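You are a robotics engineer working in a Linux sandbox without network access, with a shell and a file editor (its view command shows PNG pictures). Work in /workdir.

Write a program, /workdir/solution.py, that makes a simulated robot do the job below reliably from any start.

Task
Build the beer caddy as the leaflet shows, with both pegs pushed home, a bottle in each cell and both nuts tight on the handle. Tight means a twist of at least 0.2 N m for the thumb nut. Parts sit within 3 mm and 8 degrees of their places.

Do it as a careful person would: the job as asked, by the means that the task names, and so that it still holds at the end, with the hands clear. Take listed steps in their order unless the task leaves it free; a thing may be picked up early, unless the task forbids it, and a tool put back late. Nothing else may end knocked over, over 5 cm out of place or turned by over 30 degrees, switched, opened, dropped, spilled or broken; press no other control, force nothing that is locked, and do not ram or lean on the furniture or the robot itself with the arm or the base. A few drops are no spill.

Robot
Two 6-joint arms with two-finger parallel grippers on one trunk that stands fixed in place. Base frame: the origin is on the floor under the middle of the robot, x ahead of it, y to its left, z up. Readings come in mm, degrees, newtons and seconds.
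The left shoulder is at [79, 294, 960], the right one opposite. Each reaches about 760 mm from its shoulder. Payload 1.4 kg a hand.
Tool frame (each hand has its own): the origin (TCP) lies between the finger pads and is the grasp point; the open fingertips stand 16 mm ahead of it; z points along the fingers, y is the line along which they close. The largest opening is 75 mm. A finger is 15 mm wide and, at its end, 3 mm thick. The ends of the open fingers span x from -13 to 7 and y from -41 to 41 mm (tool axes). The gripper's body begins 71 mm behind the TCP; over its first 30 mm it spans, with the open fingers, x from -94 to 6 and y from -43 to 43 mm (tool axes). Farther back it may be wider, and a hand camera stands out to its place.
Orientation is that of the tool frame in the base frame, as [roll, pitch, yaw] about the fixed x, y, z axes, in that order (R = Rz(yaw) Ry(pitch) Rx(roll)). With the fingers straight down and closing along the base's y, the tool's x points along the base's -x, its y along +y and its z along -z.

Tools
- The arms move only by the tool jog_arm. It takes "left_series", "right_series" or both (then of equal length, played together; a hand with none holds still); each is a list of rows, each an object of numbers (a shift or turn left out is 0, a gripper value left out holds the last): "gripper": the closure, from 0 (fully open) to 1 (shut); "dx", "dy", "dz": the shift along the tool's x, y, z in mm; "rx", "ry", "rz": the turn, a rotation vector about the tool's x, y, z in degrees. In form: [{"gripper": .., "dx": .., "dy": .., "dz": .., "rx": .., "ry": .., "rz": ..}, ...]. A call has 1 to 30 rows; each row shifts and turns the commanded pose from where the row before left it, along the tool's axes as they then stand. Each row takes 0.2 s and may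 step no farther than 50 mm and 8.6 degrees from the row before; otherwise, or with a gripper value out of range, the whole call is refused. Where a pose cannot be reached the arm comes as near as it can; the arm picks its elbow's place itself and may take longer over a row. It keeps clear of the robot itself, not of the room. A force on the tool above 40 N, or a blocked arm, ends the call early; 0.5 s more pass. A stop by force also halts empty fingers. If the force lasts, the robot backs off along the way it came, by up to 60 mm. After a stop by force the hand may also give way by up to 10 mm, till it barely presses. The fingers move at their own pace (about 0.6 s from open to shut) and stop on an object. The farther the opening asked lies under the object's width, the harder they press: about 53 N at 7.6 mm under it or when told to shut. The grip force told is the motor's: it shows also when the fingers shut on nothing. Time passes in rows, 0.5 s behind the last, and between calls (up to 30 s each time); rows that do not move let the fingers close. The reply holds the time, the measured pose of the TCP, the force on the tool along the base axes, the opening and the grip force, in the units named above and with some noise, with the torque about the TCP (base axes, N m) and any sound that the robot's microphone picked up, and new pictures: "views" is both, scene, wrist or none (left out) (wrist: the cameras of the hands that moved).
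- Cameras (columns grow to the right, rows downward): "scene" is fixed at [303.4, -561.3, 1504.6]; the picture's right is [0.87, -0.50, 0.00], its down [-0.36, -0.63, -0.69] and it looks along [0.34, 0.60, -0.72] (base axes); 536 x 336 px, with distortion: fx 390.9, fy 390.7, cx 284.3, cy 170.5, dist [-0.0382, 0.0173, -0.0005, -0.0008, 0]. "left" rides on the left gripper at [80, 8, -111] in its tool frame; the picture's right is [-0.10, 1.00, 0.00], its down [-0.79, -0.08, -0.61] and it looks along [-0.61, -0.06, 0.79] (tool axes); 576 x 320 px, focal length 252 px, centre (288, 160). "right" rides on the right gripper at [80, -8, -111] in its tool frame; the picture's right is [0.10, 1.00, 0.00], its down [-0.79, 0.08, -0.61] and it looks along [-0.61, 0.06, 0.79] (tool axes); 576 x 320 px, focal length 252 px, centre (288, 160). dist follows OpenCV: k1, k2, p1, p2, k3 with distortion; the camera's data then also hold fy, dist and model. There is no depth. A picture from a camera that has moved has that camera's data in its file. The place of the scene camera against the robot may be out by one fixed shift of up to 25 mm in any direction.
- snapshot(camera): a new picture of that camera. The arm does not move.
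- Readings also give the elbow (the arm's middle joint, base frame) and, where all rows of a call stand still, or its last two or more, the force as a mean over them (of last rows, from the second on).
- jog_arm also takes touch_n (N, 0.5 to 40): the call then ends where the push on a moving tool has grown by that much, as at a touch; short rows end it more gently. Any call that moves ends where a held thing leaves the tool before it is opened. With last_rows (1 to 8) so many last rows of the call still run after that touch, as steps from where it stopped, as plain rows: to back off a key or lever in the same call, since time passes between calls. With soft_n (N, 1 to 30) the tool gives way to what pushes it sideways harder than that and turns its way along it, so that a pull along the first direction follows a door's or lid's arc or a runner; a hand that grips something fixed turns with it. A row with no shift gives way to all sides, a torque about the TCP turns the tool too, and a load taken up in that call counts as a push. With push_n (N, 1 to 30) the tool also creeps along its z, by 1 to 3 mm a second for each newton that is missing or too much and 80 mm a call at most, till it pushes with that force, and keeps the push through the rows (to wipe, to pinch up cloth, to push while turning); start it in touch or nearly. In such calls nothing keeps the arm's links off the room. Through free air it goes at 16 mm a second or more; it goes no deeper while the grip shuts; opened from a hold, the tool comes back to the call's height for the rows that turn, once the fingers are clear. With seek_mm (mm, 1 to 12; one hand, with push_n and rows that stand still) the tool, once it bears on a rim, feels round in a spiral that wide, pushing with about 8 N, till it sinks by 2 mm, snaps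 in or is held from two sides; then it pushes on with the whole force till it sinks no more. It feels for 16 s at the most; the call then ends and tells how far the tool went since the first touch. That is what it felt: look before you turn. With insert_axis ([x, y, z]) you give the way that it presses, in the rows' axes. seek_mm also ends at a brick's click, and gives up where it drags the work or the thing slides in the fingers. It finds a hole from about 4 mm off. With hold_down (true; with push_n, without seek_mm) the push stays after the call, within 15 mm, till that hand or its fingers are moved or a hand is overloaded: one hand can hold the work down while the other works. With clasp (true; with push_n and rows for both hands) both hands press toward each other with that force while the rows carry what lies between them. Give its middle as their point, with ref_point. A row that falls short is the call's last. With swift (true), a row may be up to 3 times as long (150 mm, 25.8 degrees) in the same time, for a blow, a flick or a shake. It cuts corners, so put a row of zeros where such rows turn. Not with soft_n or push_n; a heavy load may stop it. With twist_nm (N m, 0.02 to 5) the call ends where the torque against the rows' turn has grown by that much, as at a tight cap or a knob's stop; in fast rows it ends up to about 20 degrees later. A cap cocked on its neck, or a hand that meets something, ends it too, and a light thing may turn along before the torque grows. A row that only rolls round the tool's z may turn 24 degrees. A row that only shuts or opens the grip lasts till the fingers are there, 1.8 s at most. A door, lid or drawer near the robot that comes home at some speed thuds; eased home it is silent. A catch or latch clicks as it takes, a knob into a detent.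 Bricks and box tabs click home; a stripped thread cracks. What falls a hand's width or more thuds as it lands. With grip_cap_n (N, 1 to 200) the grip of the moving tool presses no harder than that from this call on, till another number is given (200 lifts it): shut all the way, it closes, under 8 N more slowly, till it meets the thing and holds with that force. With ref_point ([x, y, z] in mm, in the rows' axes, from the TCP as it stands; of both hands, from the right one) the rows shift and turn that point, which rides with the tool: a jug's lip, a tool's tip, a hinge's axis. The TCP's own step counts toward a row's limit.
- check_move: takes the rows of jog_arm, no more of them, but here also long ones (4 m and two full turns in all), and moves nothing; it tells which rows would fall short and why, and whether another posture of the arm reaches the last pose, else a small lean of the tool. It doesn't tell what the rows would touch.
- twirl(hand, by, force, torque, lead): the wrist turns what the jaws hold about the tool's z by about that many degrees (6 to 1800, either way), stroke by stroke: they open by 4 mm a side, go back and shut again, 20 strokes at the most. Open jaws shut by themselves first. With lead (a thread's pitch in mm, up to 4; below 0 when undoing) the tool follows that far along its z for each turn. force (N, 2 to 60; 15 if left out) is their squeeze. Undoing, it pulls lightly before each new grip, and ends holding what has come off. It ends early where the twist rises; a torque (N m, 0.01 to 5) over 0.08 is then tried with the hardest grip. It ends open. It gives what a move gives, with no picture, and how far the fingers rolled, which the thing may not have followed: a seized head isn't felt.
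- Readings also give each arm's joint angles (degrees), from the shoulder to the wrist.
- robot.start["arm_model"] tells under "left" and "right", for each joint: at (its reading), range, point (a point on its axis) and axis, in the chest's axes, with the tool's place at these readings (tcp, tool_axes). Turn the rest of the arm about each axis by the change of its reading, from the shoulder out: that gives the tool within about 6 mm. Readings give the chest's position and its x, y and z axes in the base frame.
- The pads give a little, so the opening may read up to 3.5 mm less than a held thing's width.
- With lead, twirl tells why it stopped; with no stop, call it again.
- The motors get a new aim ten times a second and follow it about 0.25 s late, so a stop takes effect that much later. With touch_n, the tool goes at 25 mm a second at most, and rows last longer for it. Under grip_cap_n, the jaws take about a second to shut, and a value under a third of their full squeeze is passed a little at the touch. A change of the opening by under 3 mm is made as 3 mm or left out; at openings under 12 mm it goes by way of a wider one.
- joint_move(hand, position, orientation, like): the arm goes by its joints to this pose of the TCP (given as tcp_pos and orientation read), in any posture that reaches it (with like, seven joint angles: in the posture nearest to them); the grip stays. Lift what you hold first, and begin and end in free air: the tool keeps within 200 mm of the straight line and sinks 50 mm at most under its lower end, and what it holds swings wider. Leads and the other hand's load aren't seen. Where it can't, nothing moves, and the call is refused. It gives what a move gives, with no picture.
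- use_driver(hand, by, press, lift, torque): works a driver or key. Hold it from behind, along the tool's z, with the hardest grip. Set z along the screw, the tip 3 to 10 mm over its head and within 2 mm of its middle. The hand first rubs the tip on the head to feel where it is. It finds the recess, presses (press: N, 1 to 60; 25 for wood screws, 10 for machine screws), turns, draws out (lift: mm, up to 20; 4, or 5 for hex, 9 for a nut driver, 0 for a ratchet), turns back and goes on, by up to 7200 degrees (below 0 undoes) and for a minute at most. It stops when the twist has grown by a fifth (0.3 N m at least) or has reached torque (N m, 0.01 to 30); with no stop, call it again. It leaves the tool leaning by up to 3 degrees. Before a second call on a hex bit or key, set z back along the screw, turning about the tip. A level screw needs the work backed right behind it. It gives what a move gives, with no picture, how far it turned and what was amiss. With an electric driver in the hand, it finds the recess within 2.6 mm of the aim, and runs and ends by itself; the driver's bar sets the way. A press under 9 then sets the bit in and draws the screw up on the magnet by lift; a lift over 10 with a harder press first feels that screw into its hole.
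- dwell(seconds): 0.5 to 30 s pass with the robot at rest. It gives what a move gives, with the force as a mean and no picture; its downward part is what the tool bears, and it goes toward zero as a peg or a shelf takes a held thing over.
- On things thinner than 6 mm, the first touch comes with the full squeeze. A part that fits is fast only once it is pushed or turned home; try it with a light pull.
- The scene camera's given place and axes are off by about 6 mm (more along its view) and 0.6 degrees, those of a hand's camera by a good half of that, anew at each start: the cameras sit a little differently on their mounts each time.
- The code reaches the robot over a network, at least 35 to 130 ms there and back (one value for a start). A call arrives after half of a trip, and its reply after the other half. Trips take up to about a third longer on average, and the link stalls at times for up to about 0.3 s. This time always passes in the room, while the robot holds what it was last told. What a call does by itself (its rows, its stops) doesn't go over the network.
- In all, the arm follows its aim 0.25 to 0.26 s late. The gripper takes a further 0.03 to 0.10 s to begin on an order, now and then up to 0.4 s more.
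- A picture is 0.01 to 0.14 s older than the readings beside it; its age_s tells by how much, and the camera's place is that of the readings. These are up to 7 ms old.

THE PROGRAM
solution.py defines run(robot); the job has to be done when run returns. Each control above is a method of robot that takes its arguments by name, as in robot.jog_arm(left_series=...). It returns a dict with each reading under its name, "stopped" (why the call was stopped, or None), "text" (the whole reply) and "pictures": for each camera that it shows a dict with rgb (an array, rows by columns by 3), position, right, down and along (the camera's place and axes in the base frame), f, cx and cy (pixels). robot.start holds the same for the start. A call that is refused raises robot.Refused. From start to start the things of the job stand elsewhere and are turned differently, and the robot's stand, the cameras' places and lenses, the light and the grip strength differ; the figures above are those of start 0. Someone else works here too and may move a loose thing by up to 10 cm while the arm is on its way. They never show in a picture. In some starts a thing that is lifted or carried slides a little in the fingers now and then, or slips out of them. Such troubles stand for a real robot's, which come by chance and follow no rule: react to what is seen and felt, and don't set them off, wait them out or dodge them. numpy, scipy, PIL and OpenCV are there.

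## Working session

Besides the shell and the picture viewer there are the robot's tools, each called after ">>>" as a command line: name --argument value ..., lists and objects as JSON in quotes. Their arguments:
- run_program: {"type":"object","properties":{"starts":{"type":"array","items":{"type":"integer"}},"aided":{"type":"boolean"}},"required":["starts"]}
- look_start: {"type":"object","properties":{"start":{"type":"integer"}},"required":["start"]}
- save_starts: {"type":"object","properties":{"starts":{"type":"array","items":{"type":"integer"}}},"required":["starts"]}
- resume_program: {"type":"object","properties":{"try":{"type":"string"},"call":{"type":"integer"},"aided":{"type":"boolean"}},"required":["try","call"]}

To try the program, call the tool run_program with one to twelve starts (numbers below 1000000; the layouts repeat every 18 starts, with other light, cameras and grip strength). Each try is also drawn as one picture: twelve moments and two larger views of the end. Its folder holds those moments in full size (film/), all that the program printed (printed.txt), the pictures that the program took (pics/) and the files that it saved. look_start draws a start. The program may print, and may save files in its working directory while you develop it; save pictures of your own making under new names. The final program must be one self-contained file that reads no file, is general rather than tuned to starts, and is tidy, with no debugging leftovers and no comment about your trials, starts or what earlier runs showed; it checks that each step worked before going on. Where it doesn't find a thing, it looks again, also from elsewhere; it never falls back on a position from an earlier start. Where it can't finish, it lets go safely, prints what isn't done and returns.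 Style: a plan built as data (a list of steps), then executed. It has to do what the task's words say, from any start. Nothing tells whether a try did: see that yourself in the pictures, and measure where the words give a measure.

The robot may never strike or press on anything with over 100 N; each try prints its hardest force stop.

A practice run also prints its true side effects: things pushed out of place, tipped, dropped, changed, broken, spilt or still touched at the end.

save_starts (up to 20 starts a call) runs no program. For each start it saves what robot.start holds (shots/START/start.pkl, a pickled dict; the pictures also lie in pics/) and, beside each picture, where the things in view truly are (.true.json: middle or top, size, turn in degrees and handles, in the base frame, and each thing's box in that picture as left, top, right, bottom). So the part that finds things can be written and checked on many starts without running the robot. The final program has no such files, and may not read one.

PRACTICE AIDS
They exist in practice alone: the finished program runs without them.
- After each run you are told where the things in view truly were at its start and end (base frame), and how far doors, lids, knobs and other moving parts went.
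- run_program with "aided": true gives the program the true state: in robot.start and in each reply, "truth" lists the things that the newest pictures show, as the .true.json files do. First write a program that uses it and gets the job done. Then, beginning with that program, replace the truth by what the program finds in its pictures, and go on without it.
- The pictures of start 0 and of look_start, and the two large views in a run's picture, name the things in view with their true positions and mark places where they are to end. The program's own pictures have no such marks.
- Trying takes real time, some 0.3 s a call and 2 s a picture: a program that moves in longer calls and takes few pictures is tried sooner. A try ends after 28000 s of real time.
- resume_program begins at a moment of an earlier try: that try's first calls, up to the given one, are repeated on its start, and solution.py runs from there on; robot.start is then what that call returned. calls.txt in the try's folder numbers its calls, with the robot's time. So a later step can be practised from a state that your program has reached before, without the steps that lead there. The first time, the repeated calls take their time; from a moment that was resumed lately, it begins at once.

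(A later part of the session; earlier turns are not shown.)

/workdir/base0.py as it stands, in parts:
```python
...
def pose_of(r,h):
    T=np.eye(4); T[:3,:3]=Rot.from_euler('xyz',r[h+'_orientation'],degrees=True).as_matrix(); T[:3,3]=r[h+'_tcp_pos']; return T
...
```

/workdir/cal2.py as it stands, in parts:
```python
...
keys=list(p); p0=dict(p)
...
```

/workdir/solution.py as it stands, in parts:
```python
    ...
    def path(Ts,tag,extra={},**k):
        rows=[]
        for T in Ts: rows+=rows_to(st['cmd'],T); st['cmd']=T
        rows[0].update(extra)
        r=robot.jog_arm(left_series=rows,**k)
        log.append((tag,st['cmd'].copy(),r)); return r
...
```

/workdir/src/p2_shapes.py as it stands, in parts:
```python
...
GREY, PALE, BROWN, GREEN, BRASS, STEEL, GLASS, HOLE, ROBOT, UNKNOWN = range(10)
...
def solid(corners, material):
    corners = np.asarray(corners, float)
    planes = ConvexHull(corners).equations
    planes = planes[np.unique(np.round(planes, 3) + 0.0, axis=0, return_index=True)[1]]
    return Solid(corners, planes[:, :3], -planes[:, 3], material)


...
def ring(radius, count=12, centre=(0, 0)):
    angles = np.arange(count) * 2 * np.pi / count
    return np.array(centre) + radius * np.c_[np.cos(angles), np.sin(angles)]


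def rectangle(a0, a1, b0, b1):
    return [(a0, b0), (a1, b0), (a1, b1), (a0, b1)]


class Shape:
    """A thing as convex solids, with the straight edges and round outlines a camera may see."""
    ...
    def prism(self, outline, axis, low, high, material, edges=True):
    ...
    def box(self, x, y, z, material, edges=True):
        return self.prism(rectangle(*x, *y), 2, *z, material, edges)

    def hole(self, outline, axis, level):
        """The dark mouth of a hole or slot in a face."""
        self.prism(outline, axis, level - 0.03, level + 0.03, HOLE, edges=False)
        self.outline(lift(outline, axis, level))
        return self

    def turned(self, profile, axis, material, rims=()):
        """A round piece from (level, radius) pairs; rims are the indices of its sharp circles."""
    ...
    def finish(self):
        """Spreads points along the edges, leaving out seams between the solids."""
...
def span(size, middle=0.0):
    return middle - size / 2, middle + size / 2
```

```bash
cd /workdir && python3 - <<'EOF'
import pickle
d=pickle.load(open('cal2.pkl','rb'))
print(type(d), [type(x) for x in d] if not isinstance(d,dict) else d.keys())
for x in d:
    if isinstance(x,dict): print({k:round(float(v),2) for k,v in x.items()} if len(x)>30 else list(x)[:5])
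EOF
cat cal2.py | head -70; cat mont.py crop.py
```

```text
<class 'tuple'> [<class 'list'>, <class 'list'>, <class 'dict'>, <class 'dict'>, <class 'dict'>]
['left', 'right']
['left', 'right']
{'mu': 66.05, 'mw': 12.51, 'ml': 80.75, 'gw': 6.8, 'gl': 120.48, 'hz': 14.28, 'hr': 4.23, 'sh0': 20.06, 'sh1': 104.0, 'tb': 51.77, 'tt': 15.03, 'top': 205.18, 'g0': 60.06, 'g1': 69.18, 'gd': 4.98, 'sr': 0.54, 'rbx': 104.01, 'rby': 92.66, 'rbz': 23.54, 'rsx': 123.92, 'rsy': 146.27, 'rsz': 13.73, 'rsc': -0.19, 'rnx': 133.52, 'rny': 27.51, 'rnz': 13.9, 'nw': 7.0, 'nd': 32.22, 'fw': 6.84, 'fd': 31.95, 'hh': 66.07, 'hhr': 3.7, 'pl': 21.3, 'pr': 3.69, 'pt': 3.82, 'ptr': 2.36, 'nr': 12.56, 'nh': 13.97, 'nhr': 3.56, 'b1': 100.8, 'b2': 120.0, 'b2r': 19.32, 'b3': 139.65, 'b3r': 11.67, 'c0': 158.3, 'cr': 14.89, 'l0': 40.16, 'l1': 79.61, 'fx': 8.43, 'fw0': 0.09, 'fw1': 3.0, 'fz': 15.92, 'fk': 7.71, 'fkz': -11.58, 'fo': 24.24, 'foz': -52.0, 'bx0': -2.56, 'bx1': -17.65, 'bz1': 3.52, 'bx2': -49.07, 'bz2': -31.15}
import pickle,json,time,sys
from cal_shapes import *
from scipy.spatial import cKDTree
np.set_printoptions(precision=2,suppress=True,linewidth=200)
pics,B,mount,nominal=pickle.load(open('cal1.pkl','rb'))
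p=dict(P0); p.update(ml=77,nh=14,sh1=97,top=206,rbz=23,rsx=132,l0=37,l1=80,mw=14)
keys=list(p); p0=dict(p)
B0=[b[1].copy() for b in B]
def move(T,d): return frame(T[:3,3]+d[:3],from_rotvec(d[3:])@T[:3,:3])
def twist(E,T): return np.c_[E.pull,np.radians(np.cross(E.point-T[:3,3],E.pull))]
def scene(pc,S):
    tool=pc['cam']@inv(mount[pc['h']])
    return [(S[n],T) for n,T in B]+[(S['finger%d'%s],tool@frame((0,s*pc['w']/2,0))) for s in(1,-1)]+[(S['hand'+pc['h']],tool)]
names=[b[0] for b in B]+['finger1','finger-1']
nb=len(B); npc=len(pics); K=len(keys)
oc=0; om=6*npc; ob=om+12; op=ob+6*nb; N=op+K+1
for it,width in enumerate([3,2.5,2,1.5,1,0.8,0.7,0.7]):
    S=shapes(p); Sd=[]
    for k in keys:
        q=dict(p); q[k]+=1e-4; Sd.append(shapes(q))
    H=np.zeros((N,N)); g=np.zeros(N); res=[]
    for i,pc in enumerate(pics):
        bs=scene(pc,S); E=Edges(pc['v'],pc['cam'],bs,range(nb+2)); E.measure(8); ch=np.arange(len(E.pixel))
        f,worth=E.nearest(ch,ch*0.,width); w=E.weight*worth
        _,line=np.unique(E.body*1000+E.label,return_inverse=True); w=w/(0.12+0.03*np.bincount(line,w)[line])
        J=np.zeros((len(ch),N)); fing=E.body>=nb
        J[~fing,oc+6*i:oc+6*i+6]=-twist(E,pc['cam'])[~fing]
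        tool=pc['cam']@inv(mount[pc['h']]); Rb=np.kron(np.eye(2),tool[:3,:3]); o=om+6*(pc['h']=='right')
        J[fing,o:o+6]=(-twist(E,pc['cam'])@Rb)[fing]
        bright=E.brighter[ch,np.abs(E.place-f[:,None]).argmin(1)]
        J[:,-1]=-np.tanh(bright)
        for b in np.unique(E.body):
            m=E.body==b; sh,T=bs[b]
            if b<nb: J[m,ob+6*b:ob+6*b+6]=twist(E,T)[m]
            eye=(inv(T)@pc['cam'])[:3,3]; P=sh.edge_points(eye)[0]; idx=cKDTree(P).query(apply(inv(T),E.point[m]))[1]
            for k in range(K):
                s2=Sd[k][names[b]]
                if np.array_equal(s2.corners,sh.corners): continue
                Q=s2.edge_points(eye)[0]
                if len(Q)!=len(P): idq=cKDTree(Q).query(P[idx])[1]; d=(Q[idq]-P[idx])/1e-4; d[np.abs(d).max(1)>5]=0
                else: d=(Q[idx]-P[idx])/1e-4
                J[m,op+k]=((d@T[:3,:3].T)*E.pull[m]).sum(1)
        H+=(J.T*w)@J; g+=(J.T*w)@f; res.append((np.sqrt((w*f*f).sum()/w.sum())))
    sig=np.zeros(N); cur=np.zeros(N)
    sig[:om]=np.tile([10,10,10,3,3,3],npc); sig[om:ob]=np.tile([3,3,3,.35,.35,.35],2)
    for j,h in enumerate(HANDS): cur[om+6*j:om+6*j+6]=np.concatenate(difference(nominal[h],mount[h]))
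    for b in range(nb):
        sig[ob+6*b:ob+6*b+6]=[3,3,.01,.01,.01,.01] if names[b] in('rb','rs','rn') else [.3,.3,.05,.05,.05,.3]
        cur[ob+6*b:ob+6*b+6]=np.concatenate(difference(B0[b],B[b][1]))
    sig[op:]=4; cur[op:-1]=[p[k]-p0[k] for k in keys]
    for k in('fx','fz','fw0'): sig[op+keys.index(k)]=0.5
    for k in('bz1','fkz','foz','bz2','b2'): sig[op+keys.index(k)]=0.3
    Hh=H+np.diag(1/sig**2); d=np.linalg.solve(Hh,g-cur/sig**2); sd=np.sqrt(np.diag(np.linalg.inv(Hh)))
    for i,pc in enumerate(pics): pc['cam']=move(pc['cam'],d[6*i:6*i+6])
    for j,h in enumerate(HANDS): mount[h]=move(mount[h],d[om+6*j:om+6*j+6])
    for b in range(nb): B[b][1]=move(B[b][1],d[ob+6*b:ob+6*b+6])
    for k in range(K): p[keys[k]]+=d[op+k]
    print(it,np.mean(res),'bias',d[-1])
print(' '.join(f'{k}={p[k]:.1f}({sd[op+i]:.1f})' for i,k in enumerate(keys)))
for h in HANDS: print(h,*difference(nominal[h],mount[h]),sd[om+6*(h=='right'):][:6])
for b in range(nb): print(names[b],B[b][1][:3,3],*difference(B0[b],B[b][1]))
pickle.dump((pics,B,mount,nominal,p),open('cal2.pkl','wb'))
for pc in pics[:25]:
    tool=pc['cam']@inv(mount[pc['h']]); q0=joints_for(pc['h'],pc['read']); print(pc['h'][0],pc['q'],joints_for(pc['h'],tool)-q0,difference(pc['read'],tool)[0])
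S=shapes(p); ims=[]
for k in(3,9,12,23):
    pc=pics[k]; bs=scene(pc,S); E=Edges(pc['v'],pc['cam'],bs,range(len(B)+2)); E.measure(4); ch=np.arange(len(E.pixel))
    ims.append(draw(pc['v'],E,weight=E.nearest(ch,ch*0.,0.9)[1],s=1.5))
cv2.imwrite('v/a.png',np.vstack([np.hstack(ims[j:j+2]) for j in(0,2)]))
import sys,cv2,numpy as np
# mont.py out scale cols [flip] files...
out,s,c=sys.argv[1],float(sys.argv[2]),int(sys.argv[3]); f=sys.argv[4:]
ims=[]
for x in f:
    im=cv2.imread(x)
    if 'left' in x or 'right' in x: im=im[::-1,::-1]
    im=cv2.resize(im,None,fx=s,fy=s,interpolation=cv2.INTER_CUBIC)
    cv2.putText(im,x.split('/')[-1][:-4],(4,16),0,0.55,(0,255,255),1); ims.append(im)
H=max(i.shape[0] for i in ims);W=max(i.shape[1] for i in ims)
ims=[cv2.copyMakeBorder(i,0,H-i.shape[0],0,W-i.shape[1],0) for i in ims]
while len(ims)%c: ims.append(ims[0]*0)
cv2.imwrite(out,np.vstack([np.hstack(ims[j:j+c]) for j in range(0,len(ims),c)]))
import sys,cv2,numpy as np
# crop.py out scale cols  file:x0,y0,x1,y1 ... (flipped picture coords)
out,s,c=sys.argv[1],float(sys.argv[2]),int(sys.argv[3]); ims=[]
for a in sys.argv[4:]:
    f,b=a.split(':'); x0,y0,x1,y1=map(int,b.split(','))
    im=cv2.imread(f)
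    if 'left' in f or 'right' in f: im=im[::-1,::-1]
    im=im[y0:y1,x0:x1].astype(np.float32); im=np.clip(im*240/np.percentile(im,99.5),0,255).astype(np.uint8)
    ims.append(cv2.resize(im,None,fx=s,fy=s,interpolation=cv2.INTER_CUBIC))
H=max(i.shape[0] for i in ims);W=max(i.shape[1] for i in ims)
ims=[cv2.copyMakeBorder(i,0,H-i.shape[0],0,W-i.shape[1],0) for i in ims]
while len(ims)%c: ims.append(ims[0]*0)
cv2.imwrite(out,np.vstack([np.hstack(ims[j:j+c]) for j in range(0,len(ims),c)]))
```

```bash
cd /workdir && python3 mont.py v/a.png 1 3 $(for s in 0 1 2 3 4 6 7 8 9; do echo shots/$s/pics/000_left.png; done) $(for s in 0 1 2; do echo shots/$s/pics/000_right.png; done)
```

```text
(no output)
```

View /workdir/v/a.png

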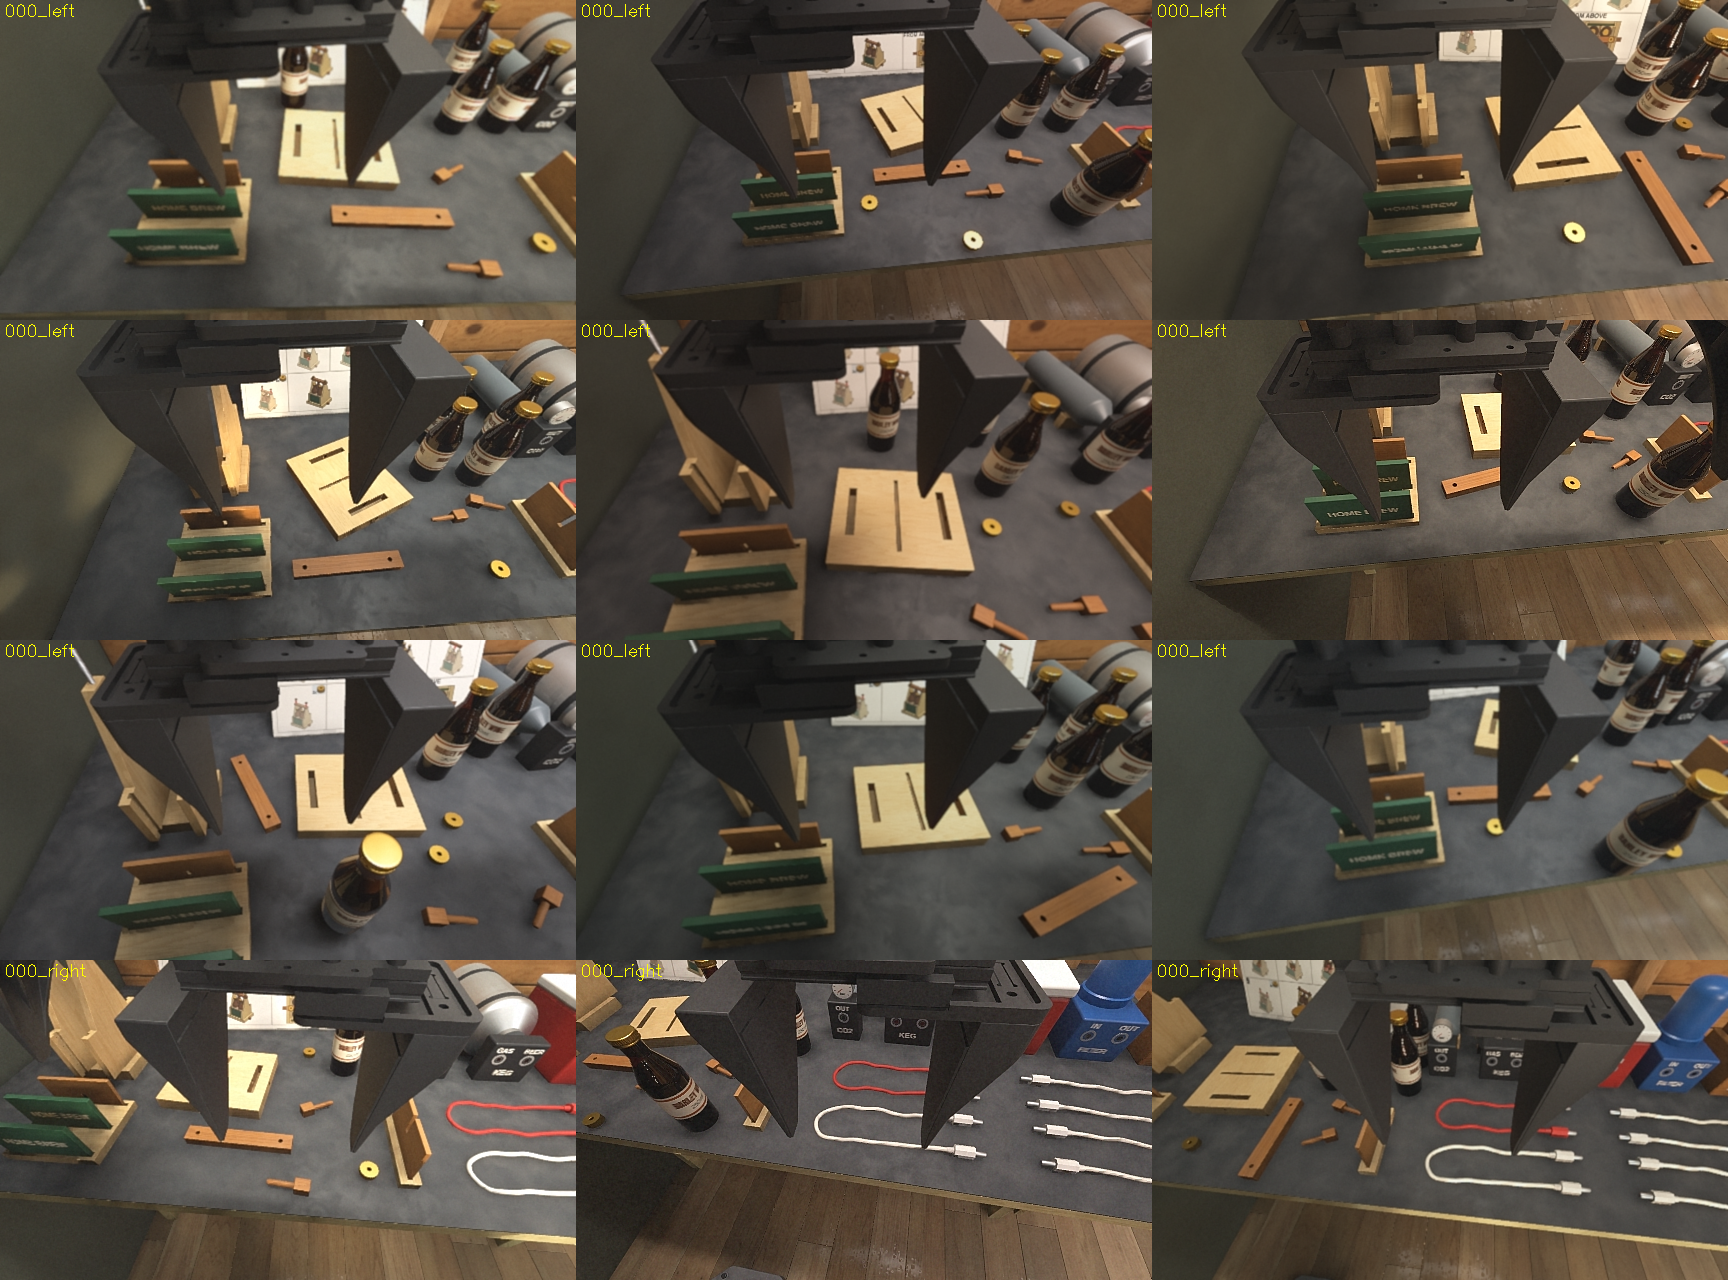

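```bash
cd /workdir && cat >> src/p2_shapes.py <<'EOF'


def floor_shape():
    shape = Shape().box(span(184), span(160), (0, 24), PALE)
    for end in (-1, 1):
        shape.hole(rectangle(*span(12.8, 66 * end), *span(80.8)), 2, 24)
        shape.hole(ring(4.25, 12, (0, 14)), 0, 92 * end)
    return shape.hole(rectangle(*span(6.8), *span(120.4)), 2, 24)


def board_shape():
    shape = Shape().box(span(12), span(80), (0, 20), PALE).box((-6, 1), span(156), (20, 104), PALE)
    for across in ((-78, -69.2), (-60, 60), (69.2, 78)):
        shape.box((1, 6), across, (20, 104), PALE)
    shape.prism([(-52, 104), (52, 104), (15, 205), (-15, 205)], 0, -6, 6, PALE)
    return shape.turned([(205, 3), (237, 3)], 2, STEEL)


def divider_shape(whole, cut):
    shape = Shape().box(span(119), span(6), whole, BROWN)
    return shape.box((-59.5, -3.5), span(6), cut, BROWN).box((3.5, 59.5), span(6), cut, BROWN)


def handle_shape():
    shape = Shape().box(span(168), span(26), (0, 16), BROWN)
    return shape.hole(ring(3.7, 12, (-66, 0)), 2, 16).hole(ring(3.7, 12, (66, 0)), 2, 16)


def bottle_shape():
    shape = Shape().turned([(0, 27), (40, 27)], 2, GLASS, [1]).turned([(40, 27), (80, 27)], 2, UNKNOWN, [1])
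    shape.turned([(80, 27), (100, 27), (120, 19.3), (140, 11.7), (158, 11.7)], 2, GLASS)
    return shape.turned([(158, 15), (168, 15)], 2, BRASS, [0, 1])


def finger_shape(way):
    """A finger, with its pad in the plane y = 0; way tells on which side of it the finger lies."""
    shape, mirror = Shape(4), np.array([1, way, 1])
    tip = np.array([(7.5, .1, 15.9), (7.5, 3, 15.9), (-3.5, .1, 15.9), (-3.5, 2, 15.9), (-18.5, .7, 3.5)]) * mirror
    knee = np.array([(7.5, 7.7, -11.6), (7.5, 1.6, -11.6), (-32, 1.7, -11.6), (-32, 5, -11.6)]) * mirror
    root = np.array([(7.5, 24.2, -52), (7.5, 4, -52), (-50, 2.8, -31), (-71, 4, -52), (-71, 20, -52)]) * mirror
    shape.solids += [solid(np.vstack([tip, knee]), ROBOT), solid(np.vstack([knee, root]), ROBOT)]
    shape.lines += [(tip[1], knee[0]), (knee[0], root[0]), (tip[0], tip[1]), (tip[0], tip[2]),
                    (tip[2], tip[4]), (tip[4], knee[2]), (knee[2], root[2])]
    return shape.box((-92, 7.5), sorted((4 * way, 24 * way)), (-70, -52), ROBOT, edges=False)


def hand_shape(side):
    shape = Shape().box((-94, 7), span(90), (-101, -70), ROBOT, edges=False)
    shape.box((-20, 7), sorted((0, 45 * side)), (-76, -62), ROBOT, edges=False)
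    return shape.box((-74, -14), span(60), (-195, -101), ROBOT, edges=False)


def camera_shape(side):
    shape = Shape().box((74, 104), span(30, 8 * side), (-136, -106), ROBOT, edges=False)
    return shape.box((-14, 74), span(14, 4 * side), (-128, -112), ROBOT, edges=False)


SHAPES = {name: shape.finish() for name, shape in {
    "floor": floor_shape(),
    "end board": board_shape(),
    "peg": Shape(3).box((-30, -8.5), span(18), span(18), BROWN).turned(
        [(-8.5, 3.9), (26, 3.9), (30, 2.4)], 0, BROWN, [2]),
    "slat": Shape().box(span(129), span(8), (0, 72), GREEN),
    "notched divider": divider_shape((0, 40), (40, 72)),
    "forked divider": divider_shape((32, 64), (0, 32)),
    "bottle": bottle_shape(),
    "handle": handle_shape(),
    "nut": Shape(3).turned([(0, 12.5), (14, 12.5)], 2, BRASS, [0, 1]).hole(ring(3.5), 2, 14),
    "board rack": Shape().box(span(104), span(92), (0, 23.6), PALE),
    "slat rack": Shape().box(span(124), span(146), (0, 13.8), PALE),
    "divider stand": Shape().box(span(133.5), span(27.5), (0, 13.8), PALE),
    "finger +": finger_shape(1), "finger -": finger_shape(-1),
    "left hand": hand_shape(1), "right hand": hand_shape(-1),
    "left camera": camera_shape(1), "right camera": camera_shape(-1),
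    "link": Shape().box(span(270), span(64), span(64), ROBOT, edges=False),
}.items()}
EOF
python3 - <<'EOF'
import json,numpy as np,pickle
from scipy.spatial.transform import Rotation as R
import sys; sys.path.insert(0,'/workdir')
from base0 import pose_of
for s in(0,1,2,7):
    r=pickle.load(open(f'/workdir/shots/{s}/start.pkl','rb'))
    for h in('left','right'):
        p=r['pictures'][h]; T=pose_of(r,h)
        C=np.eye(4); C[:3,:3]=np.c_[p['right'],p['down'],p['along']]; C[:3,3]=p['position']
        M=np.linalg.inv(T)@C
        print(s,h,M[:3,3].round(2),R.from_matrix(M[:3,:3]).as_rotvec(degrees=True).round(2),p['f'],p['cx'],p['cy'],[k for k in p if k not in('rgb',)])
print(p['right'],p['position'])
EOF
```

```text
0 left [  79.79    7.3  -111.63] [-28.5  -31.27  91.81] 252.2 288.0 160.0 ['position', 'right', 'down', 'along', 'f', 'cx', 'cy', 'age_s']
0 right [  79.79   -8.12 -111.28] [-30.58 -27.69  81.13] 252.2 288.0 160.0 ['position', 'right', 'down', 'along', 'f', 'cx', 'cy', 'age_s']
1 left [  80.45    8.87 -111.54] [-28.47 -31.34  91.78] 252.2 288.0 160.0 ['position', 'right', 'down', 'along', 'f', 'cx', 'cy', 'age_s']
1 right [  80.64   -6.94 -111.56] [-30.58 -27.84  81.07] 252.2 288.0 160.0 ['position', 'right', 'down', 'along', 'f', 'cx', 'cy', 'age_s']
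2 left [  80.46    8.53 -111.66] [-28.52 -31.35  91.67] 252.2 288.0 160.0 ['position', 'right', 'down', 'along', 'f', 'cx', 'cy', 'age_s']
2 right [  80.56   -7.18 -111.48] [-30.57 -27.64  81.05] 252.2 288.0 160.0 ['position', 'right', 'down', 'along', 'f', 'cx', 'cy', 'age_s']
7 left [  79.94    7.35 -111.44] [-28.43 -31.25  91.86] 252.2 288.0 160.0 ['position', 'right', 'down', 'along', 'f', 'cx', 'cy', 'age_s']
7 right [  80.04   -8.08 -111.42] [-30.5  -27.64  81.14] 252.2 288.0 160.0 ['position', 'right', 'down', 'along', 'f', 'cx', 'cy', 'age_s']
[-0.1   0.99  0.02] [ 190.   -45.1 1112.5]
```

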